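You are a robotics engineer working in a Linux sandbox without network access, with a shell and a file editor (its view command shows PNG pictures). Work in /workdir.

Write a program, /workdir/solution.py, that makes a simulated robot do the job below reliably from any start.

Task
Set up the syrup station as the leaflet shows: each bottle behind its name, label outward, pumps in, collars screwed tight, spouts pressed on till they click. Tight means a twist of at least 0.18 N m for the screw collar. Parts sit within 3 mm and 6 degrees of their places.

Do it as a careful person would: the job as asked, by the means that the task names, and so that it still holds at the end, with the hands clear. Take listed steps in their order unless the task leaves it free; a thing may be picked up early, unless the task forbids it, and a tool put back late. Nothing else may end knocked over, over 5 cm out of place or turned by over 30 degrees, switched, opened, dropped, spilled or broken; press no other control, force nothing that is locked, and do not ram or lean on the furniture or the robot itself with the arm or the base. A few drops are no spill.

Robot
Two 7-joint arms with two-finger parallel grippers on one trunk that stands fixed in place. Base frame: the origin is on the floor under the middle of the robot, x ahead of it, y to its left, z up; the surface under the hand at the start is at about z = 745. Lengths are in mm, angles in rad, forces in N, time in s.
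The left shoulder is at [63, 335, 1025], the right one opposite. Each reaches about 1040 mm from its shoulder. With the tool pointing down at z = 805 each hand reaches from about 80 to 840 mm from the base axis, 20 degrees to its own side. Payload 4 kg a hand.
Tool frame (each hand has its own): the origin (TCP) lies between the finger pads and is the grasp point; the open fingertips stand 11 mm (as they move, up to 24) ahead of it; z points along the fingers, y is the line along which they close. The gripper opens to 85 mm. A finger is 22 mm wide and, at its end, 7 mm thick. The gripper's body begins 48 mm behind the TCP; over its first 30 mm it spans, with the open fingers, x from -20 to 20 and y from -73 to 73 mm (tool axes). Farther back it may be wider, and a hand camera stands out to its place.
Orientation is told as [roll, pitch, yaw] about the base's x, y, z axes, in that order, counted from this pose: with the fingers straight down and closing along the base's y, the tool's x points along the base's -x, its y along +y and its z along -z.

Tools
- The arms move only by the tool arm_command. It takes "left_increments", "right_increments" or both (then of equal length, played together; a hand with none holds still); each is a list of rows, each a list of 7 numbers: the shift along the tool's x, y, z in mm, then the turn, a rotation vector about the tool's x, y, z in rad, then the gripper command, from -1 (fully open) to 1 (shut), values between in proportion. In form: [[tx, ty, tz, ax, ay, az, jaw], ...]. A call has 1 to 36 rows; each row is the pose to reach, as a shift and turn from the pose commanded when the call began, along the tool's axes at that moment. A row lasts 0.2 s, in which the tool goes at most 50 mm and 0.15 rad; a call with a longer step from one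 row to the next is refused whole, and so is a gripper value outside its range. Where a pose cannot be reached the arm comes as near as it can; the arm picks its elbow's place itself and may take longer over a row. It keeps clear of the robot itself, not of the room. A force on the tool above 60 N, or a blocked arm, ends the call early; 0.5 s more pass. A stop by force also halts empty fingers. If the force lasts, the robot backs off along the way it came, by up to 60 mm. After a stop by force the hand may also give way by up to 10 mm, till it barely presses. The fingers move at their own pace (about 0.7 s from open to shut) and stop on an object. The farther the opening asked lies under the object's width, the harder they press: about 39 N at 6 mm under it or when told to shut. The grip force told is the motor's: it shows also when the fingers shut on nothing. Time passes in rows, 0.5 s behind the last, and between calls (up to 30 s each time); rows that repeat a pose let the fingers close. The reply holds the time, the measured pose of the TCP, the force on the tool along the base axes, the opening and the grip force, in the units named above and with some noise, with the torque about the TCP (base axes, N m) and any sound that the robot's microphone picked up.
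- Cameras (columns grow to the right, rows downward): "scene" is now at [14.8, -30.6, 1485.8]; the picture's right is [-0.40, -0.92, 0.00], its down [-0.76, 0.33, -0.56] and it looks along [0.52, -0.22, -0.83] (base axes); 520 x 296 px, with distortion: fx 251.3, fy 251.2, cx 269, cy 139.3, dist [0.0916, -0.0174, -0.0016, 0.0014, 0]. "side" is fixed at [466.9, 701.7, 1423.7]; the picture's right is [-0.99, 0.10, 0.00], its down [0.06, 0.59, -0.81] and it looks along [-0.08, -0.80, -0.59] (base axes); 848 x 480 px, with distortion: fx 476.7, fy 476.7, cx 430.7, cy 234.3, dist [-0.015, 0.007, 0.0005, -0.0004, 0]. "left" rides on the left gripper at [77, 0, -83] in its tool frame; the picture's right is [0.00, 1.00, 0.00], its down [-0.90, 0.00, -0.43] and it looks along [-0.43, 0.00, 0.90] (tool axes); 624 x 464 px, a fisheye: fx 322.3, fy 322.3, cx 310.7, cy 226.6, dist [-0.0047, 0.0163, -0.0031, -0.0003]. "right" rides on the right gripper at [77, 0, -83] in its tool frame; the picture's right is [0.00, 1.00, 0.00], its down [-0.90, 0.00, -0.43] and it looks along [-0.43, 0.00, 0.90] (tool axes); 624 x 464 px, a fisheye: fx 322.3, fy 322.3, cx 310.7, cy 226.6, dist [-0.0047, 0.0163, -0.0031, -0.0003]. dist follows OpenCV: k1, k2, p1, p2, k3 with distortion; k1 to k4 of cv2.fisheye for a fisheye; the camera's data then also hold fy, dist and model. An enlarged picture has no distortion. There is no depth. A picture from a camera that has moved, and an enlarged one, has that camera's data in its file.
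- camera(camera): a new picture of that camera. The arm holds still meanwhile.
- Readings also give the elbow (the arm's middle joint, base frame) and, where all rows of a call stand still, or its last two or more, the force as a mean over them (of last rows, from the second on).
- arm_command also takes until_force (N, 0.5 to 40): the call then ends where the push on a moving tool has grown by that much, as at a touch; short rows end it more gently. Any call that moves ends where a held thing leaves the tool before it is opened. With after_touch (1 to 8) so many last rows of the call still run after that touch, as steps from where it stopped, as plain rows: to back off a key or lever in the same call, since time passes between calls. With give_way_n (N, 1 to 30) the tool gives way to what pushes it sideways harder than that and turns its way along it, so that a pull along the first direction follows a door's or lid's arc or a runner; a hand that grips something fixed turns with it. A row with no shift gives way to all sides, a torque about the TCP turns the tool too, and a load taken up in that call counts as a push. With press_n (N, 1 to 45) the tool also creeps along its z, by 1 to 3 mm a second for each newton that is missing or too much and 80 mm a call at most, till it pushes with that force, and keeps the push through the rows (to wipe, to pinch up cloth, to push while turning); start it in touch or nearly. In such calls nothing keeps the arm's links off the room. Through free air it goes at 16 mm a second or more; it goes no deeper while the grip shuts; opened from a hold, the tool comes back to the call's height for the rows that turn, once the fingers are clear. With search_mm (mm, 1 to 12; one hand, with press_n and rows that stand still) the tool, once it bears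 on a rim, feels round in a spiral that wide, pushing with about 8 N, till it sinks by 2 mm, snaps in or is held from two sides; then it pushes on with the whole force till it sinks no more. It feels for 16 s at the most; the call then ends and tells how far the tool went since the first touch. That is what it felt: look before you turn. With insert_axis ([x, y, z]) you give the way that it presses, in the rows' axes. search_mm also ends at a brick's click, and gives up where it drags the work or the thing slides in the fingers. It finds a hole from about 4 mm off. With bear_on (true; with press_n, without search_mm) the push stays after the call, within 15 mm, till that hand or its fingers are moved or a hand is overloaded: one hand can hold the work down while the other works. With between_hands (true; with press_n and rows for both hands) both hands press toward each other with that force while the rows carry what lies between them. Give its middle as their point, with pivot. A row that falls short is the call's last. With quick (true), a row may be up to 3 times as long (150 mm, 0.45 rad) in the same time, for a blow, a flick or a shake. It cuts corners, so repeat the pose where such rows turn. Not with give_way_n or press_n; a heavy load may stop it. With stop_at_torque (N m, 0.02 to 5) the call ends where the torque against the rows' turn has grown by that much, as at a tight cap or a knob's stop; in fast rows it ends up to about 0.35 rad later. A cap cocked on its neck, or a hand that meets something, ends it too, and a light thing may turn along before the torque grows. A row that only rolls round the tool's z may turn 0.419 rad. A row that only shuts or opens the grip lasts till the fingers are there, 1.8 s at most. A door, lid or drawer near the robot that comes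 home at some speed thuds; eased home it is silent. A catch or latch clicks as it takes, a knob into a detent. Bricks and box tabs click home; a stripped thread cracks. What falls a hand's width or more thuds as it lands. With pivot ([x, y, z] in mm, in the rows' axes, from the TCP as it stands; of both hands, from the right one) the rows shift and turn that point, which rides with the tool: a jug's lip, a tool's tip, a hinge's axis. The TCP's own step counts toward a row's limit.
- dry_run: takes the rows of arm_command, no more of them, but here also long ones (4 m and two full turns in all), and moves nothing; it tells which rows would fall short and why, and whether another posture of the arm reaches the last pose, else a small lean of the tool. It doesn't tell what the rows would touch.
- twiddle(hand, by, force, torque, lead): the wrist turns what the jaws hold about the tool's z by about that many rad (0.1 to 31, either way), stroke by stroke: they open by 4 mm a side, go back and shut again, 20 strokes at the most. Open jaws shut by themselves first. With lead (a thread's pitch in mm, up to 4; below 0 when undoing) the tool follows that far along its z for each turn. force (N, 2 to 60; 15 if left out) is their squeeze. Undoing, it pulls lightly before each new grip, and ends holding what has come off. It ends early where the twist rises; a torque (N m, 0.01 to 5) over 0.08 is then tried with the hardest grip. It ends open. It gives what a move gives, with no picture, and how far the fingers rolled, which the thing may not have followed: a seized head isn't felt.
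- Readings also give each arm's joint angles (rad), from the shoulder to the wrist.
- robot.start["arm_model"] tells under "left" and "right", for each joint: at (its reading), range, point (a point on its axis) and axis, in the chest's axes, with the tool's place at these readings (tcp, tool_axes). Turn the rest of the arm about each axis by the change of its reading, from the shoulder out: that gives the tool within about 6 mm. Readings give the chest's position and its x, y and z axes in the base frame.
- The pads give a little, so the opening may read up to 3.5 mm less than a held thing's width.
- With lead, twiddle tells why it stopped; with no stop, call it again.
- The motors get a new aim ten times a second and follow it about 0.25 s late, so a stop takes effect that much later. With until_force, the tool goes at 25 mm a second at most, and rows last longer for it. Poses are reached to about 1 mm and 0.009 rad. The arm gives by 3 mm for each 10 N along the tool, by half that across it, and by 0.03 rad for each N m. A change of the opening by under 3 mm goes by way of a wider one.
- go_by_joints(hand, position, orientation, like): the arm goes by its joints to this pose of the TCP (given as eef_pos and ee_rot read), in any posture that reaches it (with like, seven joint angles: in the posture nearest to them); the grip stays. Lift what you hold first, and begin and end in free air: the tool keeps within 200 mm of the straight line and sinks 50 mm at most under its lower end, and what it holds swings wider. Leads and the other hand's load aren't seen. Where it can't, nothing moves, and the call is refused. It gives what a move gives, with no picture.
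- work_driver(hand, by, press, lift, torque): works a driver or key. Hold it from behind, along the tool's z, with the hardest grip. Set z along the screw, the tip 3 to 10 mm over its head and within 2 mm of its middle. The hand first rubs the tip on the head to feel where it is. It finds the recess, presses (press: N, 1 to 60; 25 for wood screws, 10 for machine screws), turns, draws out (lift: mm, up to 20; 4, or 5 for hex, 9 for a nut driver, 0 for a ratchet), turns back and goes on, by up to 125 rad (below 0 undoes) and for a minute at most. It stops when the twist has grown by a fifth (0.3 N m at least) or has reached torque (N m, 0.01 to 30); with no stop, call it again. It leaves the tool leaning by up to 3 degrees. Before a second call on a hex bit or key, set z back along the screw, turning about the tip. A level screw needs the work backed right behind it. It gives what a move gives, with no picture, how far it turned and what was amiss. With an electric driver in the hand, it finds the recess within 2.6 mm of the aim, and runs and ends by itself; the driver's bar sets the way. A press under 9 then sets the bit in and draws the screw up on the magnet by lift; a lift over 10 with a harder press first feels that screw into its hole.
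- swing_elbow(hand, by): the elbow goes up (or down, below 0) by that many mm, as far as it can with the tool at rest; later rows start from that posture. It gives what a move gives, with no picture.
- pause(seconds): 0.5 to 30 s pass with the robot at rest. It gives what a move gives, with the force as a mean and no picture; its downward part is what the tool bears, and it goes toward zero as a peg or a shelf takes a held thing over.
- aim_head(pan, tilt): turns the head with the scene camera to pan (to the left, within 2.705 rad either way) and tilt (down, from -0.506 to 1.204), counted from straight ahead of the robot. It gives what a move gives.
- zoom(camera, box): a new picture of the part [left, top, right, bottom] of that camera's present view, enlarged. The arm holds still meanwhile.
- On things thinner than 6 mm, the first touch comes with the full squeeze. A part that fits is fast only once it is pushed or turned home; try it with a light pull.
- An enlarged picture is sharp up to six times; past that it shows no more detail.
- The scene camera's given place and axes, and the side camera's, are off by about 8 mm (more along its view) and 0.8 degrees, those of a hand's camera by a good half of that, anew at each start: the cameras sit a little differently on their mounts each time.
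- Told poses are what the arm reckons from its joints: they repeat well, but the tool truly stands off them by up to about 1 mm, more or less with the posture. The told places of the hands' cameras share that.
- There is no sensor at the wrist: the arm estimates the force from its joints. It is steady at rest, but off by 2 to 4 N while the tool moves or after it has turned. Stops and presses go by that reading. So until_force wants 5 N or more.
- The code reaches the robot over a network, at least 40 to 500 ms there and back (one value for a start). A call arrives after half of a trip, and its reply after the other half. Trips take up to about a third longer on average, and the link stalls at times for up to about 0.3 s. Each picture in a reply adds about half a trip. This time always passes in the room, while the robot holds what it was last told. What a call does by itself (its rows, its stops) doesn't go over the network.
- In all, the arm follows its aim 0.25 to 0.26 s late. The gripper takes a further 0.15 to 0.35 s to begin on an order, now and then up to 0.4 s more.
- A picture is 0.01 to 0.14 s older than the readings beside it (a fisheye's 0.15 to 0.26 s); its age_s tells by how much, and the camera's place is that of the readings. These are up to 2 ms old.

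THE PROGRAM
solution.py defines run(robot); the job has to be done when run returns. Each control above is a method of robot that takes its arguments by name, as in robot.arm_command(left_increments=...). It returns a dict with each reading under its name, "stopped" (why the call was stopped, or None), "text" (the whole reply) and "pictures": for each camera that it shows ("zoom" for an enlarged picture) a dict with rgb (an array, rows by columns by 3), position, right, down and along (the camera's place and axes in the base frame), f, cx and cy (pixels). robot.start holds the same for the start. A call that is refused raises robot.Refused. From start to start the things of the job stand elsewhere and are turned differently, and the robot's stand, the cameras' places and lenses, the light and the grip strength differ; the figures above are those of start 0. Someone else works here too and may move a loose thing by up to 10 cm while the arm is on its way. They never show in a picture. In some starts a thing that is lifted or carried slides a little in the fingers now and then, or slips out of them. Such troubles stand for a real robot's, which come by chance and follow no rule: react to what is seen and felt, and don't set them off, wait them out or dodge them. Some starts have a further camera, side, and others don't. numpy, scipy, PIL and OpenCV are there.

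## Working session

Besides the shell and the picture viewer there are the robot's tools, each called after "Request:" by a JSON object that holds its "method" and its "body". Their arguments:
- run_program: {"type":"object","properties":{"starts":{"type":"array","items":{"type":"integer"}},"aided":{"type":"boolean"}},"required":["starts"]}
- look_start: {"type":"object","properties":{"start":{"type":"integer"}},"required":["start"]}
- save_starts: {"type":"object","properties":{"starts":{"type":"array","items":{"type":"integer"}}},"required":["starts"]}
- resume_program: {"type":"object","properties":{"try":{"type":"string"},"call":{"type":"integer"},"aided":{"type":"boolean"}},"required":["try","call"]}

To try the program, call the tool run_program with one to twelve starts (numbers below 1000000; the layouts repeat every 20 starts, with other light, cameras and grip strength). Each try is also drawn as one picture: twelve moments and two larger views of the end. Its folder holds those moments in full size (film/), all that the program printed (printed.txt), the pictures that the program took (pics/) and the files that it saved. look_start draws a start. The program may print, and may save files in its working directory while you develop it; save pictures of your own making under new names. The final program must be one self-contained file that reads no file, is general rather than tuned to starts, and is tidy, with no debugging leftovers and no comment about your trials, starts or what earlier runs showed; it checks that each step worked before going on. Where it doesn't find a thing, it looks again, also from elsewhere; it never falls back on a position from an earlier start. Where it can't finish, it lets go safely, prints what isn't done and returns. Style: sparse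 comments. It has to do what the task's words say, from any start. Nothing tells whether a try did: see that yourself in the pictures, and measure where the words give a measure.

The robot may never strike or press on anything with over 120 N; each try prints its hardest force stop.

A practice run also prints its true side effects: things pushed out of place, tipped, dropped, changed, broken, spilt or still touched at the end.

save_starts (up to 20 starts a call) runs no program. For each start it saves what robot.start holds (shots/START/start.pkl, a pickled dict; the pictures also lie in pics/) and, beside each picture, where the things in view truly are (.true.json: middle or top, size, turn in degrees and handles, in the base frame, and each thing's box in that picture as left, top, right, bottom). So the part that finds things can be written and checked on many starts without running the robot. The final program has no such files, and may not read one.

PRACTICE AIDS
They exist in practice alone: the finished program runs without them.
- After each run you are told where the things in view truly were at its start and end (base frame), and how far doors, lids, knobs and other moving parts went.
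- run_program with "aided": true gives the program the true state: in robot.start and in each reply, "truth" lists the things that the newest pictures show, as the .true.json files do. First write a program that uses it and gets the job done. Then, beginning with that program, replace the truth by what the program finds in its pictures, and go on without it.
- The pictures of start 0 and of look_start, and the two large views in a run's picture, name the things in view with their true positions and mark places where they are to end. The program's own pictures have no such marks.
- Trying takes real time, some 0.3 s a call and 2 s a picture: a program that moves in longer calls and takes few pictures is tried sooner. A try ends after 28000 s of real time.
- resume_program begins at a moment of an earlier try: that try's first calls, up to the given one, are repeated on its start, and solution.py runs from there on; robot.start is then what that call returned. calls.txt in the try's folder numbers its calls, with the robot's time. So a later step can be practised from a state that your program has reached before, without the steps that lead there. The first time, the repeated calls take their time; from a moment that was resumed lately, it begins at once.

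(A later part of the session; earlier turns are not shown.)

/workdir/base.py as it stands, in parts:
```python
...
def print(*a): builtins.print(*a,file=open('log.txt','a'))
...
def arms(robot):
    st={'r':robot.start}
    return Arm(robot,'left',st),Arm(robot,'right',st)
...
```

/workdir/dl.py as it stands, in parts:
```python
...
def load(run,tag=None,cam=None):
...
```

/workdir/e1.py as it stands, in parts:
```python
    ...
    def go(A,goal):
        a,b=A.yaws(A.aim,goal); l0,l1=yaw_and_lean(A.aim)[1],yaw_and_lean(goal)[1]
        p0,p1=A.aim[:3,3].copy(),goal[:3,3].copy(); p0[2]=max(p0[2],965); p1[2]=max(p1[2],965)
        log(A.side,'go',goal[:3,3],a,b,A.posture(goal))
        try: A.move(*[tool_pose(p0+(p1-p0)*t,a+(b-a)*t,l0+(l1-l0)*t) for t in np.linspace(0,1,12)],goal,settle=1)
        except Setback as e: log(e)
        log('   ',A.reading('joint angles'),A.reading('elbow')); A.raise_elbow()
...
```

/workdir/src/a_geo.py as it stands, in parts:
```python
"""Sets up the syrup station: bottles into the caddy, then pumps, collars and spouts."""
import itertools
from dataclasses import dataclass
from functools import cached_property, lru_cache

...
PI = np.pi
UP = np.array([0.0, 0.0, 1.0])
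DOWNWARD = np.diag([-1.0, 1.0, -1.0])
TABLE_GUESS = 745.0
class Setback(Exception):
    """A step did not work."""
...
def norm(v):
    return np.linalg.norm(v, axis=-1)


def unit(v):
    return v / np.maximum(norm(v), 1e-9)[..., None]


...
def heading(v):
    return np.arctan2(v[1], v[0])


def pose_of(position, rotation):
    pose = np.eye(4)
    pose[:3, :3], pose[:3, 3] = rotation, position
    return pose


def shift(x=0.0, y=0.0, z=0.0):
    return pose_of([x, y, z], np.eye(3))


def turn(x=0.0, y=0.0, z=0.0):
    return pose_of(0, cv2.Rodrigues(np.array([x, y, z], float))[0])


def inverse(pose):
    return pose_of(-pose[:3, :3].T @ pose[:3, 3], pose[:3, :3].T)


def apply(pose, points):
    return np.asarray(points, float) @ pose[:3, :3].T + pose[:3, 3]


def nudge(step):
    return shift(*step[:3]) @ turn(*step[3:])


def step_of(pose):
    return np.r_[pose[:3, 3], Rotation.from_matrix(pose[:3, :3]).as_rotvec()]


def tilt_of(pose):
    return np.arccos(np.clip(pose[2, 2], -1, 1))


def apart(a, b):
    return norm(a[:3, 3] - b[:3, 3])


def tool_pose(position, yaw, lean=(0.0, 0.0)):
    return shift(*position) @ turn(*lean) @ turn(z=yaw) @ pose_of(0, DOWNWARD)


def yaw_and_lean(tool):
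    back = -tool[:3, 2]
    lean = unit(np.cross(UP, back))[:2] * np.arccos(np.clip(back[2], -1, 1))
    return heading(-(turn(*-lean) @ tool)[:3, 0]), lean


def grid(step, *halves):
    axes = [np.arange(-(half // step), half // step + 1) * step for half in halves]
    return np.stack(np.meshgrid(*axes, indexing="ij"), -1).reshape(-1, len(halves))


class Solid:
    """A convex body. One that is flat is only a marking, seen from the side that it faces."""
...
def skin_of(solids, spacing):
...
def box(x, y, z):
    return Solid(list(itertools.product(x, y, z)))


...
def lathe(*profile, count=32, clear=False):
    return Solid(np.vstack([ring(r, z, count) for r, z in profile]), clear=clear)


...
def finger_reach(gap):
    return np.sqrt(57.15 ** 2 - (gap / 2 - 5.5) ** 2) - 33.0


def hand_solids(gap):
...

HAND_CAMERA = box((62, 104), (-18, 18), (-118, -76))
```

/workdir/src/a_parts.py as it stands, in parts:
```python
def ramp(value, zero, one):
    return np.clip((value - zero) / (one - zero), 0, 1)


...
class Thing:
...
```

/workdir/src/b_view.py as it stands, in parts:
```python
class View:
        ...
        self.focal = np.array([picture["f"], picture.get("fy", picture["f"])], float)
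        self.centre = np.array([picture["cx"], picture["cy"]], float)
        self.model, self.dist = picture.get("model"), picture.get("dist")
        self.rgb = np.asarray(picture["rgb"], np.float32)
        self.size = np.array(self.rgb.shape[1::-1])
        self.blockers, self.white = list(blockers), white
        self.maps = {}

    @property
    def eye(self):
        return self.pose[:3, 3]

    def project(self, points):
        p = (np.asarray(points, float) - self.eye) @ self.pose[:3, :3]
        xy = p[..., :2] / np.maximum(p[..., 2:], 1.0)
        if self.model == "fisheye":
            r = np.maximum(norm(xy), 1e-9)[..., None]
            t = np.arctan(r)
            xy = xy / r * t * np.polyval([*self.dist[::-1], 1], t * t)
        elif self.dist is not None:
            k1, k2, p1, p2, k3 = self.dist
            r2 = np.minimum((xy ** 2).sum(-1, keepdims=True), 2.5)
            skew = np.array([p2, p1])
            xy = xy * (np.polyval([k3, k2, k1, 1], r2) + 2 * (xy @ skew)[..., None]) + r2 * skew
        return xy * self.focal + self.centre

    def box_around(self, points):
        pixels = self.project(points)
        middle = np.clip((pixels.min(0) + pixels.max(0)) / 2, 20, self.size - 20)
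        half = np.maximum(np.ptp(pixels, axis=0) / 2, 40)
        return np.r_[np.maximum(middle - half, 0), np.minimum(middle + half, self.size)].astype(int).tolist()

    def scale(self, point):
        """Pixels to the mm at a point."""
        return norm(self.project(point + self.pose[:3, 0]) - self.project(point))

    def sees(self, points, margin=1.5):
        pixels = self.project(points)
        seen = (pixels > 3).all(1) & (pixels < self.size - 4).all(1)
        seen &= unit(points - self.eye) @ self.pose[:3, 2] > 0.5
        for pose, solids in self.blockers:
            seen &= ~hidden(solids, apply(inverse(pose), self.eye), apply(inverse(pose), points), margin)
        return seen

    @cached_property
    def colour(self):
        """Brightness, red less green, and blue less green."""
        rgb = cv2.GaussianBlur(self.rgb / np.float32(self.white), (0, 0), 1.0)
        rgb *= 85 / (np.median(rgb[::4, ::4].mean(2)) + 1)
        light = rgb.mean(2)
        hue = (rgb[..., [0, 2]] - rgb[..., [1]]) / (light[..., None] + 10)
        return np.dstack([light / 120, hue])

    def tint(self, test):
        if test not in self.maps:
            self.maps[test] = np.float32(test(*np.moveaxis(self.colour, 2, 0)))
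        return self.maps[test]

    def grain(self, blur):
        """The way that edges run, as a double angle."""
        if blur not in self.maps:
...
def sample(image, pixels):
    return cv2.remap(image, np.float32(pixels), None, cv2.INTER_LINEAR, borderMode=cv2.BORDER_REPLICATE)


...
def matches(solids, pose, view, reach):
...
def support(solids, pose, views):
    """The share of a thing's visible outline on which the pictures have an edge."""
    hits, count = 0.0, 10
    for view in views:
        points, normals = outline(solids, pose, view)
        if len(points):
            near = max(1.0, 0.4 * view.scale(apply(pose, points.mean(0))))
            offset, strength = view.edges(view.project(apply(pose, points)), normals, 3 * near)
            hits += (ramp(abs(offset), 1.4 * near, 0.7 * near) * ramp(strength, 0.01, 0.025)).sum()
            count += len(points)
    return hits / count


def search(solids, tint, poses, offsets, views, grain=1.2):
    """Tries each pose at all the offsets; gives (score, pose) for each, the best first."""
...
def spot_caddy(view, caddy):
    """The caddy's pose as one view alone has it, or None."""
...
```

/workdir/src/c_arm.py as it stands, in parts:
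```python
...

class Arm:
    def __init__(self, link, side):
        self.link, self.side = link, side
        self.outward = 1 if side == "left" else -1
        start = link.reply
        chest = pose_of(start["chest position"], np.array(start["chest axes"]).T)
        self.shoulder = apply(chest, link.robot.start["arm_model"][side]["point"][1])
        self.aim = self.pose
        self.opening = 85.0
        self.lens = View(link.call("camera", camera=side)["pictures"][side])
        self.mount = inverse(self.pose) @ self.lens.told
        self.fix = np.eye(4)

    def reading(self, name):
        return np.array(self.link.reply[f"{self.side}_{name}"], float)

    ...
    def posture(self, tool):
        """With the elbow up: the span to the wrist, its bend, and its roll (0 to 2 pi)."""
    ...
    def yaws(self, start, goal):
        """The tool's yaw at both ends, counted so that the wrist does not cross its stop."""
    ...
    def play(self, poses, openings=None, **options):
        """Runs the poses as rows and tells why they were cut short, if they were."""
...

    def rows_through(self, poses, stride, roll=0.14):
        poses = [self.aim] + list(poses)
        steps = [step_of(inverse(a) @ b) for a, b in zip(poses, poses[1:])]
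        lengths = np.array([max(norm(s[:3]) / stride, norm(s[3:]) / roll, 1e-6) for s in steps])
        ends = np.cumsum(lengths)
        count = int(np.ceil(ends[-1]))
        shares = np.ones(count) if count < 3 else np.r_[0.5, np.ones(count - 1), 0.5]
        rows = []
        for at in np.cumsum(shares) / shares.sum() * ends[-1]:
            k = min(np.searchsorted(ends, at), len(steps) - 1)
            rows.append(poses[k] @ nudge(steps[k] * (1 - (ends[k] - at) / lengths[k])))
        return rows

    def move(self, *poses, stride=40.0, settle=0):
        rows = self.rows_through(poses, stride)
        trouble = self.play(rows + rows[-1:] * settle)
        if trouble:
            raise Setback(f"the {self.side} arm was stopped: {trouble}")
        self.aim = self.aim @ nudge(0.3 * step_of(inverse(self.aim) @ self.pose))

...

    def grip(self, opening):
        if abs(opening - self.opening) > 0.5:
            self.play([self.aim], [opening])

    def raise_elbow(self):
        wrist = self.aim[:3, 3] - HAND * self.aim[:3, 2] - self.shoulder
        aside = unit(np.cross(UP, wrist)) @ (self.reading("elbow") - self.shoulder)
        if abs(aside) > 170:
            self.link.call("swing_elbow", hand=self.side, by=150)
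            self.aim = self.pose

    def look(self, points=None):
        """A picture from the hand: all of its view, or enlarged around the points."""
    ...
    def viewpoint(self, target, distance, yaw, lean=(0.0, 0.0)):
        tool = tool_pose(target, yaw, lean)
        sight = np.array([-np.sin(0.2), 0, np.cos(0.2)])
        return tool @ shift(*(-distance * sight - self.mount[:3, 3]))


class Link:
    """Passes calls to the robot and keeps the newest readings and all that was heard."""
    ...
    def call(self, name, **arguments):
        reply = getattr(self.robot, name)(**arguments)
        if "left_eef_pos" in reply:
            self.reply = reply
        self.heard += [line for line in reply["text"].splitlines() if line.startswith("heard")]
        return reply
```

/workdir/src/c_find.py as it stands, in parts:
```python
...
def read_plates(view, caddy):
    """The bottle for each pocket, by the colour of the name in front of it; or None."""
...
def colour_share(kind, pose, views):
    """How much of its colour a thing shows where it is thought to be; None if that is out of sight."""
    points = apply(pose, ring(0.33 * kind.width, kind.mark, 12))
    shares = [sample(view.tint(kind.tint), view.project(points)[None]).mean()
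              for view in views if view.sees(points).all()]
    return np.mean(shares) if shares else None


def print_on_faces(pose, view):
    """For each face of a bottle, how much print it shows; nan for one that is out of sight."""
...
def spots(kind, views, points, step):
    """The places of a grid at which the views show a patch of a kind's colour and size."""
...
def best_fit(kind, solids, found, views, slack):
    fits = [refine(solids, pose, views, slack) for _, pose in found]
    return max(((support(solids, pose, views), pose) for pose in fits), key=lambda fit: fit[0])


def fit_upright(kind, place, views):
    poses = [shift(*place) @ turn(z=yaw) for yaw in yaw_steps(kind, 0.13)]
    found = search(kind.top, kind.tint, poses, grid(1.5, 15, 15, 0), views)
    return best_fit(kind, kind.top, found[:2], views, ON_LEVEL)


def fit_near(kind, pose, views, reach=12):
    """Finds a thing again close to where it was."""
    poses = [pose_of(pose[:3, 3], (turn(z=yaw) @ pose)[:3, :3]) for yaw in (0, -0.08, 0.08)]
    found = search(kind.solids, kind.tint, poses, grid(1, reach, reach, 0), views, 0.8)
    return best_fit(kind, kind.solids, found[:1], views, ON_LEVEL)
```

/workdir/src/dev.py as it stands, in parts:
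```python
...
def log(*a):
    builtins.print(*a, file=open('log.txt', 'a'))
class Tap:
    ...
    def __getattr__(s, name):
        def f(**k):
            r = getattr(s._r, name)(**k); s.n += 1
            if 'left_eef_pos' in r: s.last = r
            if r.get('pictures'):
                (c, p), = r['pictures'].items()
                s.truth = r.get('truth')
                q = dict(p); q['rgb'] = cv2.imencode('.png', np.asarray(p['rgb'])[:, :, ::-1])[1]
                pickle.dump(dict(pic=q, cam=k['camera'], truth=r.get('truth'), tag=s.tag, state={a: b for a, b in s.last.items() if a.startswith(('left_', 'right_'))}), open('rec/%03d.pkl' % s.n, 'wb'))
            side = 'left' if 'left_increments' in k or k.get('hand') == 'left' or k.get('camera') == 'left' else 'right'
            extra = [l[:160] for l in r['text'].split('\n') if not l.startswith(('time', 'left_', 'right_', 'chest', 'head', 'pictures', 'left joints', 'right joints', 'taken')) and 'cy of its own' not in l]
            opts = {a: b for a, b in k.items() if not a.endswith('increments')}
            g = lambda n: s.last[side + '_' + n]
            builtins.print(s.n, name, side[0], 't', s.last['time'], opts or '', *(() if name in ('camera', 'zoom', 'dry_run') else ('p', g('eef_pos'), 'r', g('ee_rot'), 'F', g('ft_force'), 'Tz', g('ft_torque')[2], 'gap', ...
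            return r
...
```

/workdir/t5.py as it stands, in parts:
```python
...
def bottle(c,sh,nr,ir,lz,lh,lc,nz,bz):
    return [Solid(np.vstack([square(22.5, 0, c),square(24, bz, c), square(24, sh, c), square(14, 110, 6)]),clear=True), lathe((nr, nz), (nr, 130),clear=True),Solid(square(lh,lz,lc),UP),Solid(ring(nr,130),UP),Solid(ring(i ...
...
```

```bash
cd /workdir && python - <<'E'
s=open('src/a_geo.py').read()
s=s.replace("import itertools\n","import heapq\nimport itertools\n")
s=s.replace('''HAND_CAMERA = box((62, 104), (-18, 18), (-118, -76))''','''@lru_cache
def hand_skin(gap, spacing):
    camera, wrist = box((62, 104), (-18, 18), (-118, -76)), lathe((60, -260), (60, -365), count=12)
    solids = hand_solids(gap)
    return np.vstack([skin_of(solids[:4], spacing / 2), skin_of(solids[4:] + [camera], spacing),
                      skin_of([wrist], 3 * spacing)])''')
open('src/a_geo.py','w').write(s)
s=open('src/c_arm.py').read()
i=s.index("    def rows_through");j=s.index("    def grip(")
s=s[:i]+'''    def move(self, *legs, stride=45.0):
        """Each leg is a pose or a list of poses; the hand slows down between legs."""
        rows = [self.aim]
        for leg in legs:
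            rows += rows_through([rows[-1], *np.reshape(leg, (-1, 4, 4))], stride)
        if trouble := self.play(rows[1:] + rows[-1:]):
            raise Setback(f"the {self.side} arm was stopped: {trouble}")
        self.aim = self.aim @ nudge(0.2 * step_of(inverse(self.aim) @ self.pose))

    def feel(self, goal, force, stride=5.0):
        """Moves slowly towards the goal; tells whether something stopped it."""
        return self.play(rows_through([self.aim, goal], stride), until_force=force) is not None

    def reaches(self, poses):
        rows = [[*step_of(inverse(self.aim) @ pose).tolist(), 0.0] for pose in poses]
        return "fall short" not in self.link.call("dry_run", **{f"{self.side}_increments": rows})["text"]

'''+s[j:]
s=s.replace('''class Arm:
''','''def rows_through(poses, stride):
    steps = [step_of(inverse(a) @ b) for a, b in zip(poses, poses[1:])]
    lengths = np.array([max(norm(s[:3]) / stride, norm(s[3:]) / 0.14, 1e-6) for s in steps])
    ends = np.cumsum(lengths)
    count = int(np.ceil(ends[-1]))
    shares = np.ones(count) if count < 2 else np.r_[0.5, np.ones(count - 1), 0.5]
    rows = []
    for at in np.cumsum(shares) / shares.sum() * ends[-1]:
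        k = min(np.searchsorted(ends, at), len(steps) - 1)
        rows.append(poses[k] @ nudge(steps[k] * (1 - (ends[k] - at) / lengths[k])))
    return rows


class Arm:
''')
s=s.replace("        self.fix = np.eye(4)\n","        self.fix, self.caddy = np.eye(4), None\n")
open('src/c_arm.py','w').write(s)
E
cat > src/d_scene.py <<'E'


class Obstacles:
    FAR = 20.0

    def __init__(self, bodies):
        solids = [(pose, solid) for pose, solids in bodies for solid in solids if solid.faces is None]
        self.solids = [(inverse(pose), solid) for pose, solid in solids]
        corners = [apply(pose, solid.corners) for pose, solid in solids]
        self.low = np.reshape([c.min(0) for c in corners], (-1, 3)) - self.FAR
        self.high = np.reshape([c.max(0) for c in corners], (-1, 3)) + self.FAR

    def gaps(self, points):
        """How near the points come to each solid."""
        gaps = np.full(len(self.solids), self.FAR)
        columns = np.ascontiguousarray(points.T)
        for i in np.flatnonzero(((self.low < columns.max(1)) & (self.high > columns.min(1))).all(1)):
            near = ((columns > self.low[i, :, None]) & (columns < self.high[i, :, None])).all(0)
            if near.any():
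                back, solid = self.solids[i]
                gaps[i] = min(self.FAR, solid.distance(apply(back, points[near])).min())
        return gaps


class Scene:
    """What is known of the workplace."""

    def __init__(self, board, size, caddy):
        self.board, self.half, self.caddy = board, size / 2, caddy
        self.things, self.rack_holes = [], []

    @property
    def level(self):
        return self.caddy[2, 3]

    def rebase(self, caddy):
        change = caddy @ inverse(self.caddy)
        self.board, self.caddy = change @ self.board, caddy
        for thing in self.things:
            thing.pose = change @ thing.pose

    def loose(self, kind):
        return [thing for thing in self.things if thing.kind is kind and thing.pocket is None]

    def fitted(self, kinds, pocket):
        return next((thing for thing in self.things if thing.kind in kinds and thing.pocket == pocket), None)

    def missing(self, kind):
        return kind.count - sum(thing.kind is kind for thing in self.things)

    def seat(self, kind, pocket):
        return self.caddy @ shift(0, POCKETS[pocket], kind.seat)

    def rack(self):
        if not self.rack_holes:
            return []
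        x, y = np.array(self.rack_holes).T
        doubt = max(0, RACK_SPAN - np.ptp(y))
        across, ends = np.median(x) + [-21, 21], (y.min() - 32 - doubt, y.max() + 32 + doubt)
        return [box(across, ends, (RACK_HEIGHT - 10, RACK_HEIGHT)),
                box(across, (ends[0], y.min() - 20), (0, RACK_HEIGHT)),
                box(across, (y.max() + 20, ends[1]), (0, RACK_HEIGHT))]

    def bodies(self, but=None):
        return [(self.caddy, CADDY + self.rack())] + [
            (thing.pose, thing.kind.solids) for thing in self.things if thing is not but]

    def obstacles(self, but=None):
        """The bodies, the board, the table, and the room behind and beside the board."""
        x, y = self.half
        behind = Solid([(-x - back, side, z) for side in (-900, 900)
                        for back, z in ((10, -12), (130, 265), (500, 265), (500, -12))])
        room = [box((-x, x), (-y, y), (-60, 0)), box((-900, x + 60), (-900, 900), (-90, -BOARD_THICKNESS)), behind]
        room += [box((-900, 900), (side * (y + 280), side * 1200), (-100, 900)) for side in (-1, 1)]
        return Obstacles(self.bodies(but) + [(self.board, room)])

    def screened(self, views, but=None):
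        return [view.behind(self.bodies(but)) for view in views]

    def update(self, views, kinds, needed=0.5):
        """Forgets loose things that are gone and finds missing ones that stand upright."""
        for thing in list(self.things):
            share = colour_share(thing.kind, thing.pose, self.screened(views, thing))
            if thing.pocket is None and share is not None and share < 0.15 and tilt_of(thing.pose) < 0.2:
                self.things.remove(thing)
        for kind in kinds:
            for height in [RACK_HEIGHT] if kind is PUMP else [0, -BOARD_THICKNESS]:
                if self.missing(kind):
                    self.find_upright(kind, height, views, needed)

    def find_upright(self, kind, height, views, needed):
        reach = self.half + (90 if height < 0 else 9)
        points = apply(self.board, grid(3, *reach, 0) + (height + kind.mark) * UP)
        screened, fits = self.screened(views), []
        places = spots(kind, screened, points.reshape(2 * int(reach[0] // 3) + 1, -1, 1, 3), 3)
        on_board = (abs(apply(inverse(self.board), places)[:, :2]) < self.half + 6).all(1)
        for place in places[on_board == (height >= 0)][:kind.count + 3]:
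            near = [view for view in screened if view.scale(place) > 0.65]
            score, pose = fit_upright(kind, place - kind.mark * UP, near)
            if score > needed and (colour_share(kind, pose, near) or 0) > 0.5:
                fits.append((score, pose))
        for _, pose in sorted(fits, key=lambda fit: -fit[0]):
            if self.add(kind, pose) and kind is PUMP:
                self.rack_holes.append(apply(inverse(self.caddy), pose[:3, 3])[:2])

    def add(self, kind, pose):
        new = self.missing(kind) > 0 and all(apart(pose, t.pose) > 15 for t in self.things if t.kind is kind)
        if new:
            self.things.append(Thing(kind, pose))
        return new
E
python - <<'E'
s=open('/workdir/src/b_view.py').read()
s=s.replace('''    def project(self, points):''','''    def behind(self, bodies):
        view = copy.copy(self)
        view.blockers = self.blockers + bodies
        return view

    def project(self, points):''')
s=s.replace('''    @cached_property
    def colour(self):
        """Brightness, red less green, and blue less green."""
        rgb = cv2.GaussianBlur(self.rgb / np.float32(self.white), (0, 0), 1.0)
        rgb *= 85 / (np.median(rgb[::4, ::4].mean(2)) + 1)
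        light = rgb.mean(2)
        hue = (rgb[..., [0, 2]] - rgb[..., [1]]) / (light[..., None] + 10)
        return np.dstack([light / 120, hue])
''','''    @property
    def colour(self):
        """Brightness, red less green, and blue less green."""
        if "colour" not in self.maps:
            rgb = cv2.GaussianBlur(self.rgb / np.float32(self.white), (0, 0), 1.0)
            rgb *= 85 / (np.median(rgb[::4, ::4].mean(2)) + 1)
            light = rgb.mean(2)
            hue = (rgb[..., [0, 2]] - rgb[..., [1]]) / (light[..., None] + 10)
            self.maps["colour"] = np.dstack([light / 120, hue])
        return self.maps["colour"]
''')
open('/workdir/src/b_view.py','w').write(s)
s=open('/workdir/src/a_geo.py').read()
s=s.replace("import heapq\n","import copy\nimport heapq\n")
open('/workdir/src/a_geo.py','w').write(s)
E
cat > src/e_plan.py <<'E'


HOVER = 80
SPARE = 12
HEIGHTS = (18, 36, 54, 100, 156, 210, 260)


def slant(tool):
    return PI - tilt_of(tool)


def route(arm, start, goal, cloud, obstacles, level, loaded):
    """The legs of a clear way, or None. A load is kept low and level, an empty hand high."""
    first, last = arm.yaws(start, goal)
    leans = [complex(*yaw_and_lean(pose)[1]) for pose in (start, goal)]

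    def pose_at(corner):
        share = corner[3]
        lean = (1 - share) * leans[0] + share * leans[1] * np.exp(1j * loaded * (first - last))
        lean *= np.exp(1j * loaded * share * (last - first))
        return tool_pose(corner[:3], first + share * (last - first), (lean.real, lean.imag))

    def poses_between(a, b):
        turning = abs(b[3] - a[3]) * (abs(last - first) + abs(leans[1] - leans[0]))
        count = int(max(norm(np.subtract(b, a)) / 14, turning / 0.12)) + 2
        return (pose_at(corner) for corner in np.linspace(a, b, count))

    @lru_cache(None)
    def gaps_at(corner):
        pose = pose_at(corner)
        return obstacles.gaps(apply(pose, cloud)) if corner in ends or arm.strain(pose) < 2.5 else None

    @lru_cache(None)
    def clear(a, b, least):
        needed = np.minimum(np.minimum(gaps_at(a), gaps_at(b)) - 1.5, 12)
        if a[:2] == b[:2] and a[3] == b[3]:
            needed[needed < -2] = -np.inf  # it is drawn out of a hole
        else:
            needed = np.maximum(needed, least)
        return all(arm.strain(pose) <= worst and (obstacles.gaps(apply(pose, cloud)) >= needed).all()
                   for pose in poses_between(a, b))

    def lifted(pose, height):
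        return pose[2, 3] + max(0, level + height - apply(pose, cloud)[:, 2].min())

    ends = (*start[:3, 3], 0), (*goal[:3, 3], 1)
    worst = max(2.5, arm.strain(start))
    out, back = ([(*pose[:2, 3], lifted(pose, height), share) for height in HEIGHTS]
                 for share, pose in enumerate((start, goal)))
    weights = [1 + height / 70 if loaded else 1 if height > 200 else 12 - height / 30 for height in HEIGHTS]
    ways = [(weight * norm(np.subtract(a, b)[:2]) + a[2] + b[2], (a, b)) for weight, a, b in zip(weights, out, back)]
    for via in grid(45, 225, 360) + (start + goal)[:2, 3] / 2:
        lengths = norm(via - start[:2, 3]), norm(via - goal[:2, 3])
        ways += [(u * lengths[0] + w * lengths[1] + 2 * max(a[2], b[2]) + 120, (a, (*via, *a[2:]), (*via, *b[2:]), b))
                 for u, a in zip(weights, out) for w, b in zip(weights, back)]
    ways.sort()
    for least in (11, 2):
        for _, middle in ways:
            if all(gaps_at(corner) is not None and (gaps_at(corner) >= least).all() for corner in middle):
                legs = [(a, b) for a, b in zip((ends[0], *middle), (*middle, ends[1])) if a != b]
                if all(clear(a, b, least) for a, b in legs):
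                    return [list(poses_between(a, b)) for a, b in legs]
    return None


@lru_cache
def holds(kind):
    """The ways to hold a part, as its poses in the tool's frame, each with a cost."""
    found = []
    for way, pitch, depth in itertools.product(kind.grip_ways, np.radians(range(-170, 181, 10)), kind.grip_depths):
        height = kind.grip_floor + depth * abs(np.cos(pitch)) + 11 * abs(np.sin(pitch))
        tool = shift(z=height) @ turn(z=np.radians(way)) @ turn(y=pitch) @ pose_of(0, DOWNWARD)
        cost = 0.15 * (kind.grip_depths[0] - depth) + (kind.symmetry == 1) * 0.5 * abs(np.sin(np.radians(way)))
        found.append((cost, inverse(tool @ shift(z=depth - finger_reach(kind.width)))))
    return found


def effort(arm, tool, width, lift, obstacles):
    """How awkward it is to grip or let go at a pose; infinite if it cannot be done."""
    strain = max(arm.strain(pose) for pose in (tool, shift(z=lift) @ tool, tool @ shift(z=-HOVER)))
    if strain > 2:
        return np.inf
    gaps = obstacles.FAR
    stages = [(tool @ shift(z=-back), width + SPARE) for back in (0, 12, 30, 55, HOVER)]
    for pose, gap in stages + [(shift(z=z) @ tool, width) for z in (0, lift)]:
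        gaps = np.minimum(gaps, obstacles.gaps(apply(pose, hand_skin(gap, 8))))
        if gaps.min() < 1:
            return np.inf
    return strain + 0.1 * np.maximum(8 - np.sort(gaps), 0) @ np.r_[0.5, np.ones(len(gaps) - 1)]


def grasps(arms, thing, goal, obstacles, dislike):
    """Yields (arm, hold, goal) for taking a thing to a goal, the easiest first."""
    kind, order, queue, known = thing.kind, itertools.count(), [], {}
    draw = kind.plunge if kind is PUMP and tilt_of(thing.pose) < 0.3 else 20
    goals = [goal @ turn(z=spin) for spin in ([0] if kind.symmetry else np.radians(range(0, 360, 15)))]
    for cost, hold in holds(kind):
        pick, place = thing.pose @ inverse(hold), goal @ inverse(hold)
        if slant(pick) < 1.3 and slant(place) < 1.8:
            cost += sum(angle + 2 * angle ** 2 for angle in (slant(pick), slant(place)))
            queue += [(cost + dislike(arm, pick), next(order), "pick", arm, hold, goal) for arm in arms]
    heapq.heapify(queue)
    while queue and queue[0][0] < np.inf:
        cost, _, stage, arm, hold, goal = heapq.heappop(queue)
        pick, place = thing.pose @ inverse(hold), goal @ inverse(hold)
        if stage == "pick":
            cost += effort(arm, pick, kind.width, draw, obstacles)
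            for goal in goals if cost < np.inf else []:
                turning = norm((goal - thing.pose)[:3, 0])
                heapq.heappush(queue, (cost + 0.05 * turning, next(order), "place", arm, hold, goal))
        elif stage == "place":
            key = arm, *place.round(2).ravel()
            if key not in known:
                known[key] = effort(arm, place, kind.width, kind.plunge, obstacles)
            heapq.heappush(queue, (cost + known[key], next(order), "ready", arm, hold, goal))
        else:
            yield arm, hold, goal
E
cat > src/f_job.py <<'E'


TIGHT_TWIST = 0.18
THREAD_PITCH, THREAD_LENGTH = 3.0, 6.5


def around(points, margin):
    return (np.reshape(points, (-1, 1, 3)) + margin * np.vstack([np.eye(3), -np.eye(3)])).reshape(-1, 3)


class Job:
    def __init__(self, robot):
        self.link = Link(robot)
        self.arms = [Arm(self.link, side) for side in ("left", "right")]
        self.arm = self.scene = self.names = None
        self.load = self.hold = self.taken_from = None
        self.last_seen, self.failed_grips, self.tight = {}, [], set()

    # Getting about

    def way(self, arm, start, goal, load=None, hold=None):
        cloud = hand_skin(load.kind.width if load else round(arm.opening), 14)
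        if load:
            cloud = np.vstack([cloud, apply(hold, load.kind.skin)])
        if self.scene is None:
            return route(arm, start, goal, cloud, Obstacles([]), TABLE_GUESS, False)
        return route(arm, start, goal, cloud, self.scene.obstacles(load), self.scene.level, load is not None)

    def travel(self, arm, goal):
        legs = self.way(arm, arm.aim, goal)
        if legs is None:
            raise Setback(f"there is no clear way for the {arm.side} hand")
        arm.move(*legs)
        arm.raise_elbow()

    def park(self, arm):
        aside = 390 + (max(0, arm.outward * self.scene.caddy[1, 3] - 10) if self.scene else 0)
        self.travel(arm, tool_pose([300, arm.outward * aside, TABLE_GUESS + 320], 1.6))

    def use(self, arm):
        if self.arm not in (None, arm):
            self.park(self.arm)
        self.arm = arm
        if arm.caddy is not None:
            self.scene.rebase(arm.caddy)

    def stand_over(self, target, distance, roll, lean=0.0):
        """Brings the hand's camera to look at a target from above everything; tells whether it could."""
        arm, obstacles = self.arm, self.scene.obstacles()
        bearing = heading(target - arm.shoulder)
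        for more, back in itertools.product(np.arange(0, 0.9, 0.05), (0, 25, 50)):
            tilt = (lean + more) * np.array([np.sin(bearing), -np.cos(bearing)])
            pose = arm.viewpoint(target, distance + back, bearing + roll, tilt)
            skin = apply(pose, hand_skin(85, 14))
            if arm.strain(pose) < 0.8 and skin[:, 2].min() > self.scene.level + 180 and obstacles.gaps(skin).min() > 15:
                self.travel(arm, pose)
                arm.grip(85)
                return True
        return False

    # Looking

    def find_station(self):
        for arm in self.arms:
            self.park(arm)
        for pan, tilt in ((0, 0.95), (-0.3, 0.85), (0.3, 0.85), (0, 1.15), (-0.7, 0.9), (0.7, 0.9), (0, 0.6)):
            self.link.call("aim_head", pan=pan, tilt=tilt)
            view = View(self.link.call("camera", camera="scene")["pictures"]["scene"])
            if found := find_station(view):
                frame = view.box_around(apply(found[0], grid(50, *found[1] / 2 + 90, 0)))
                view = View(self.link.call("zoom", camera="scene", box=frame)["pictures"]["zoom"])
                found = find_station(view) or found
                caddy = spot_caddy(view, found[2])
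                if caddy is not None and (names := read_plates(view, caddy)):
                    self.scene, self.names = Scene(*found), names
                    return
        raise Setback("the caddy and its names were not found")

    def calibrate(self, arm):
        """Learns from the caddy how a hand's camera sits, and where the caddy is for that arm."""
        self.use(arm)
        scene, sightings, whites, wide = self.scene, [], [], []
        stands = ((0.8, 0.5, 300), (2.4, 0.0, 260), (4.0, 0.25, 260), (3.2, 0.1, 280), (1.6, 0.3, 280), (0.8, 0.1, 260))
        for roll, lean, distance in stands:
            if len(sightings) < 3 and self.stand_over(apply(scene.caddy, 36 * UP), distance, roll, lean):
                view = arm.look(around(apply(scene.caddy, CADDY_TOP[0].corners), 32))
                wide.append(arm.look())
                if (seen := spot_caddy(view, scene.caddy)) is not None:
                    sightings.append((matches(CADDY_TOP[:1], seen, view, 1.0), view))
                    metal = apply(seen, list(itertools.product((-33, 0, 33), (-113, -40, 40, 113), [36])))
                    whites.append(unit(np.median(sample(view.rgb, view.project(metal)[None])[0], axis=0)))
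        if len(sightings) < 3:
            raise Setback(f"the {arm.side} hand's camera did not find the caddy")
        arm.lens.white = np.mean(whites, axis=0) / np.mean(whites)
        arm.caddy, arm.fix = calibrate(sightings, scene.caddy, arm.mount, 10)
        scene.rebase(arm.caddy)
        for view in wide:
            view.pose, view.white = view.told @ arm.fix, arm.lens.white
        scene.update(wide, BOTTLES + [PUMP], 0.6)
        arm.caddy, arm.fix = calibrate(sightings, shift(z=self.touch_caddy()) @ arm.caddy, arm.mount, 0.2)
        scene.rebase(arm.caddy)

    def touch_caddy(self):
        """How much higher than thought the caddy's top is felt."""
        arm, obstacles = self.arm, self.scene.obstacles()
        poses = [self.scene.caddy @ tool_pose([0, y, 36 + finger_reach(0)], yaw)
                 for y in (-40, 40) for yaw in np.radians(range(0, 360, 45))]
        touch = min(poses, key=lambda pose: effort(arm, shift(z=4) @ pose, 0, 20, obstacles)
                    + 0.1 * norm((pose - arm.aim)[:3, 0]) + 0.001 * arm.posture(pose)[0])
        arm.grip(0)
        self.travel(arm, shift(z=20) @ touch)
        arm.feel(shift(z=-8) @ touch, 7, stride=2.0)
        felt = arm.pose[2, 3] - touch[2, 3]
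        arm.move(shift(z=30) @ touch)
        if abs(felt) > 6:
            raise Setback("the caddy was not felt where it was seen")
        return felt

    def hunt(self, kinds):
        """Looks over the board, from several sides, till no thing of these kinds is missing."""
        scene = self.scene
        centres = [apply(scene.board, [0, side * 0.62 * scene.half[1], 20]) for side in (-1, 1, 0)]
        if kinds[0] not in BOTTLES:
            centres[:2] = centres[1::-1]
        centres = [self.last_seen[kind] for kind in kinds if kind in self.last_seen and scene.missing(kind)] + centres
        for centre in centres:
            views = []
            for roll in (2.4, 0.9, 3.9):
                if not any(scene.missing(kind) for kind in kinds):
                    return
                self.use(min(self.arms, key=lambda arm: norm(centre - arm.shoulder) - 60 * (arm is self.arm)))
                if self.stand_over(centre, 320, roll):
                    views.append(self.arm.look(around(centre, 190)))
                    scene.update(views, KINDS)

    def relocate(self, thing, reach=12):
        """Looks closely at a thing; tells whether it is still there."""
        view = self.arm.look(around(apply(thing.pose, thing.kind.skin), 6 + reach))
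        score, pose = fit_near(thing.kind, thing.pose, self.scene.screened([view], thing), reach)
        if score > 0.5:
            thing.label_known &= apart(pose, thing.pose) < 7
            thing.pose = pose
        return score > 0.5

    def lose(self, thing):
        if thing in self.scene.things:
            self.scene.things.remove(thing)
        self.last_seen[thing.kind] = np.r_[thing.pose[:2, 3], self.scene.level + 20]

    def read_label(self, bottle):
        """Turns a bottle's frame so that x points to its label."""
        unseen = np.ones(4, bool)
        self.use(min(self.arms, key=lambda arm: norm(bottle.mark - arm.shoulder)))
        arm, rolls = self.arm, list(np.arange(0.5, 4.9, 0.4))
        bearing = heading(bottle.mark - arm.shoulder)

        def target(roll):
            return bottle.mark + 85 * np.array([np.cos(bearing + roll), np.sin(bearing + roll), 0])

        def promise(roll):
            eye = apply(arm.viewpoint(target(roll), 220, bearing + roll), arm.mount[:3, 3])
            x, y, _ = unit(eye - bottle.mark) @ bottle.pose[:3, :3]
            return ramp(np.array([x, y, -x, -y]), 0.25, 0.35) @ unseen - 0.1 * abs(roll - arm.posture(arm.aim)[2])

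        for _ in range(5):
            roll = max(rolls, key=promise)
            rolls.remove(roll)
            if not self.stand_over(target(roll), 220, roll):
                continue
            view, = self.scene.screened([arm.look(around(apply(bottle.pose, bottle.kind.skin), 20))], bottle)
            score, pose = fit_near(bottle.kind, bottle.pose, [view])
            if score < 0.45 or apart(pose, bottle.pose) > 9:
                break
            bottle.pose = pose
            amounts = print_on_faces(pose, view)
            unseen &= np.isnan(amounts)
            labelled = np.nan_to_num(amounts) > 0.03
            if labelled.any() or unseen.sum() == 1:
                face = np.nanargmax(amounts) if labelled.any() else unseen.argmax()
                bottle.pose, bottle.label_known = pose @ turn(z=face * PI / 2), True
                return
        self.lose(bottle)
        raise Setback(f"the label of the {bottle.kind.name} was not seen")

    # Handling

    def dislike(self, arm, pick):
        failures = sum(np.exp(-((pick - tool)[:3, :3] ** 2).sum() / 0.3) for tool in self.failed_grips
                       if apart(pick, tool) < 30)
        return 2 * failures + (0.05 * norm((pick - arm.aim)[:3, 0]) if arm is self.arm else 0.5)

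    def plan(self, thing, goal):
        options = grasps(self.arms, thing, goal, self.scene.obstacles(thing), self.dislike)
        for arm, hold, goal in itertools.islice(options, 6):
            pick, place = thing.pose @ inverse(hold), goal @ inverse(hold)
            if self.way(arm, pick, shift(z=thing.kind.plunge) @ place, thing, hold):
                return arm, hold, inverse(self.scene.caddy) @ goal
        return None

    def take(self, thing, arm, hold):
        kind = thing.kind
        self.use(arm)
        arm.grip(min(arm.opening, kind.width + SPARE))
        self.failed_grips.append(thing.pose @ inverse(hold))
        self.travel(arm, thing.pose @ inverse(hold) @ shift(z=-HOVER))
        arm.grip(kind.width + SPARE)
        self.scene.update([arm.look()], KINDS, 0.62)
        if thing not in self.scene.things or not self.relocate(thing):
            self.lose(thing)
            raise Setback(f"the {kind.name} is no longer where it was")
        pick = thing.pose @ inverse(hold)
        if kind in BOTTLES and not thing.label_known:
            raise Setback(f"the {kind.name} has been moved")
        if self.scene.obstacles(thing).gaps(apply(pick, hand_skin(kind.width + SPARE, 8))).min() < 0:
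            raise Setback(f"there is no room for the fingers beside the {kind.name}")
        arm.feel(pick, 12)
        if apart(arm.pose, pick) < 3:
            arm.grip(0)
        if arm.opening > 0 or abs(arm.gap - kind.width) > 3:
            self.let_go(kind)
            self.lose(thing)
            raise Setback(f"the fingers did not close on the {kind.name}")
        self.failed_grips.pop()
        self.load, self.taken_from = thing, thing.pose
        self.hold = inverse(arm.pose) @ thing.pose

    def let_go(self, kind):
        self.arm.grip(min(85, max(kind.width + SPARE, self.arm.gap + 6 * (self.arm.opening == 0))))
        self.load = None
        self.arm.move(self.arm.aim @ shift(z=-HOVER), stride=25)

    def check_load(self):
        """Looks how the load sits in the fingers; tells how far it has slid."""
        arm, kind, before = self.arm, self.load.kind, self.hold
        self.load.pose = arm.pose @ before
        if abs(arm.gap - kind.width) > 3:
            raise Setback(f"the {kind.name} slipped")
        view = arm.look(around(apply(self.load.pose, kind.skin), 12))
        score, self.hold = fit_held(kind, arm.pose, before, view)
        if score < 0.4:
            self.hold = before
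            raise Setback(f"the {kind.name} sits badly in the fingers")
        self.load.pose = arm.pose @ self.hold
        return norm(apply(self.hold, kind.skin) - apply(before, kind.skin)).max()

    def carry(self, goal):
        arm = self.arm
        for _ in range(5):
            legs = self.way(arm, arm.aim, goal @ inverse(self.hold), self.load, self.hold)
            for leg in legs or []:
                arm.move(leg, stride=24)
                if self.check_load() > 4:
                    break
            else:
                if legs:
                    return
                break
        raise Setback(f"the {self.load.kind.name} could not be carried to its place")

    def insert(self, seat, pocket):
        """Lowers the load onto its seat, feeling about for the way in, and lets go."""
        arm, thing, kind = self.arm, self.load, self.load.kind
        base = self.scene.fitted(BOTTLES if kind is PUMP else [PUMP], pocket)
        if base:
            self.relocate(base, 5)
            seat = pose_of([*base.pose[:2, 3], seat[2, 3]], seat[:3, :3])
        step = 2.0 if kind in BOTTLES else 1.3
        tries = [0j] + [step * k * np.exp(2j * PI * n / (5 * k)) for k in (1, 2) for n in range(5 * k)]
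        for aside in tries:
            goal = shift(aside.real, aside.imag) @ seat @ inverse(self.hold)
            arm.move(shift(z=arm.aim[2, 3] - goal[2, 3]) @ goal, stride=10)
            heard = len(self.link.heard)
            arm.feel(shift(z=-7) @ goal, 12 if kind is SPOUT else 8)
            high = arm.pose[2, 3] - goal[2, 3]
            if abs(arm.gap - kind.width) > 3:
                raise Setback(f"the {kind.name} slipped")
            clicked = any("snap" in sound or "click" in sound for sound in self.link.heard[heard:])
            if clicked if kind is SPOUT else high < 3:
                break
            arm.move(shift(z=max(high + 6, 16 * (kind is SPOUT))) @ goal, stride=10)
            self.check_load()
        else:
            raise Setback(f"the {kind.name} did not go into its place")
        thing.pose, thing.pocket = seat, pocket
        self.let_go(kind)

    def put_down(self):
        """Gets rid of a load that could not be fitted."""
        arm, thing = self.arm, self.load
        if arm.gap > 3:
            arm.feel(shift(z=-150) @ arm.aim, 8)
        thing.pose = arm.pose @ self.hold
        self.lose(thing)
        self.let_go(thing.kind)

    def install(self, kind, pockets):
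        scene = self.scene
        self.hunt(BOTTLES if kind in BOTTLES else [kind])
        things = sorted(scene.loose(kind), key=lambda t: apart(t.pose, scene.caddy) - 1000 * tilt_of(t.pose))
        for thing, pocket in itertools.product(things, pockets):
            if kind in BOTTLES and not thing.label_known:
                self.read_label(thing)
            if plan := self.plan(thing, scene.seat(kind, pocket)):
                arm, hold, goal = plan
                self.take(thing, arm, hold)
                self.carry(shift(z=kind.plunge) @ scene.caddy @ goal)
                self.insert(scene.caddy @ goal, pocket)
                if not self.relocate(thing, 5):
                    self.lose(thing)
                    raise Setback(f"the {kind.name} is not seen in its place")
                return
        raise Setback(f"the {kind.name} cannot be reached" if things else f"the {kind.name} was not found")

    # Screwing

    def collar_depth(self, collar):
        """Looks how far a collar is down its thread."""
        views = self.scene.screened([self.arm.look(around(collar.mark, 35))], collar)
        poses = [shift(z=z) @ collar.pose for z in range(-8, 13, 2)]
        found = search(COLLAR.solids, COLLAR.tint, poses, grid(0.7, 4, 4, 0), views, 0.6)
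        score, pose = best_fit(COLLAR, COLLAR.solids, found[:3], views, ANYHOW[:3])
        if score < 0.5:
            self.lose(collar)
            raise Setback("the collar is not seen on its bottle")
        collar.pose = pose
        return self.scene.level + COLLAR.seat - pose[2, 3]

    def twist(self, angle, lead=THREAD_PITCH, step=0.22, **options):
        shares = np.linspace(0, 1, int(abs(angle) / step) + 2)[1:]
        rows = [self.arm.aim @ shift(z=lead * share * angle / (2 * PI)) @ turn(z=share * angle) for share in shares]
        return self.arm.play(rows + rows[-1:], **options)

    def prove_tight(self):
        """Twists on against the stop, opens, and gives the twist that the collar bore."""
        arm = self.arm
        slack = arm.reading("ft_torque")[2]
        for _ in range(6):
            self.twist(0.06)
            if arm.reading("ft_torque")[2] - slack > 2 * TIGHT_TWIST:
                break
        self.link.call("pause", seconds=0.5)
        borne = arm.reading("ft_torque")[2]
        arm.grip(COLLAR.width + SPARE)
        self.link.call("pause", seconds=0.5)
        return borne - arm.reading("ft_torque")[2]

    def screw(self, pocket):
        collar, stroke = self.scene.fitted([COLLAR], pocket), 3.3
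        self.use(min(self.arms, key=lambda arm: max(norm(collar.mark - arm.shoulder), 640) - (arm is self.arm)))
        arm = self.arm

        def stance(lift):
            height = lift + 1.5 + finger_reach(COLLAR.width)
            return tool_pose(collar.pose[:3, 3] + height * UP, heading(collar.mark - arm.shoulder) + 0.7 + stroke)

        arm.grip(COLLAR.width + SPARE)
        self.travel(arm, stance(60))
        depth, twist = self.collar_depth(collar), 0
        arm.feel(stance(0), 12)
        for _ in range(8):
            arm.grip(0)
            if abs(arm.gap - COLLAR.width) > 3:
                break
            lead = THREAD_PITCH * (depth < THREAD_LENGTH + 1)
            if self.twist(stroke, lead, stop_at_torque=0.3):
                twist = self.prove_tight()
                break
            depth += lead * stroke / (2 * PI)
            arm.grip(COLLAR.width + SPARE)
            self.twist(-stroke, 0)
        self.let_go(COLLAR)
        if self.collar_depth(collar) < THREAD_LENGTH - 2 or twist < 1.25 * TIGHT_TWIST:
            raise Setback("the collar is not tight yet")
        self.tight.add(collar)

    # The job

    def steps_left(self):
        """What is still to do, in the leaflet's order, as (words, action)."""
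        if self.scene is None:
            return [("set up the whole station", self.find_station)]
        scene = self.scene
        steps = [(f"measure the caddy with the {arm.side} hand", partial(self.calibrate, arm))
                 for arm in self.arms[::-1] if arm.caddy is None]
        steps += [(f"put in the {self.names[k].name}", partial(self.install, self.names[k], [k]))
                  for k in (2, 1, 0) if not scene.fitted(BOTTLES, k)]
        for kind in (PUMP, COLLAR, SPOUT):
            bare = [k for k in range(3) if not scene.fitted([kind], k)]
            steps += [(f"fit the {kind.name} of the {self.names[k].name}", partial(self.install, kind, bare))
                      for k in bare]
            if kind is COLLAR:
                steps += [(f"tighten the collar of the {self.names[k].name}", partial(self.screw, k))
                          for k in (2, 1, 0) if scene.fitted([COLLAR], k) not in self.tight]
        return steps

    def work(self):
        setbacks = Counter()
        while steps := self.steps_left():
            words, action = steps[0]
            try:
                if self.load:
                    self.put_down()
                if setbacks[words] > 5:
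                    return
                action()
            except (Setback, self.link.robot.Refused) as trouble:
                print(f"Could not {words}: {trouble}.")
                setbacks[words] += 1
                if setbacks[words] > 8:
                    return


def run(robot):
    job = Job(robot)
    job.work()
    job.park(job.arm)
    left = [words for words, _ in job.steps_left()]
    print("Not done: " + "; ".join(left) + "." if left else "The syrup station is set up.")
E
sed -i 's/^from functools import cached_property, lru_cache/from functools import cached_property, lru_cache, partial/; s/^from dataclasses import dataclass/from collections import Counter\nfrom dataclasses import dataclass/' src/a_geo.py
python - <<'E'
import pickle,glob
d=pickle.load(open('/workdir/runs/009_start1/rec/027.pkl','rb'))
for t in d['truth'][:5]: print(t)
import subprocess
print(subprocess.run("grep -h -o '.\{80\}tilt.\{100\}' /workdir/runs/*/printed.txt /workdir/runs/*/log.txt | head -3",shell=True,capture_output=True,text=True).stdout)
E
```

```text
{'name': 'caramel syrup bottle', 'centre': [499.0, 156.0, 822.0], 'size': [48.0, 48.0, 130.0], 'yaw': 124.0, 'tilt': 0, 'foot_top_z': [757.0, 887.0]}
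{'name': 'syrup pump', 'centre': [625.0, -320.0, 845.0], 'size': [26.0, 26.0, 160.0], 'yaw': -90.0, 'tilt': 0, 'foot_top_z': [765.0, 925.0]}
{'name': 'mint syrup bottle', 'centre': [598.0, 72.0, 822.0], 'size': [48.0, 48.0, 130.0], 'yaw': 151.0, 'tilt': 0, 'foot_top_z': [757.0, 887.0]}
{'name': 'syrup pump', 'centre': [625.0, -375.0, 845.0], 'size': [26.0, 26.0, 160.0], 'yaw': -90.0, 'tilt': 0, 'foot_top_z': [765.0, 925.0]}
{'name': 'raspberry syrup bottle', 'centre': [465.0, 65.0, 822.0], 'size': [48.0, 48.0, 130.0], 'yaw': -85.0, 'tilt': 0, 'foot_top_z': [757.0, 887.0]}
', 'centre': [499.0, 156.0, 822.0], 'size': [48.0, 48.0, 130.0], 'yaw': 124.0, 'tilt': 0, 'foot_top_z': [757.0, 887.0]}, {'name': 'syrup pump', 'centre': [625.0, -320.0, 845.0], 'size'
e', 'centre': [598.0, 72.0, 822.0], 'size': [48.0, 48.0, 130.0], 'yaw': 151.0, 'tilt': 0, 'foot_top_z': [757.0, 887.0]}, {'name': 'syrup pump', 'centre': [625.0, -375.0, 845.0], 'size'
e', 'centre': [465.0, 65.0, 822.0], 'size': [48.0, 48.0, 130.0], 'yaw': -85.0, 'tilt': 0, 'foot_top_z': [757.0, 887.0]}, {'name': 'syrup pump', 'centre': [625.0, -430.0, 845.0], 'size'
<stdin>:5: SyntaxWarning: invalid escape sequence '\{'
```

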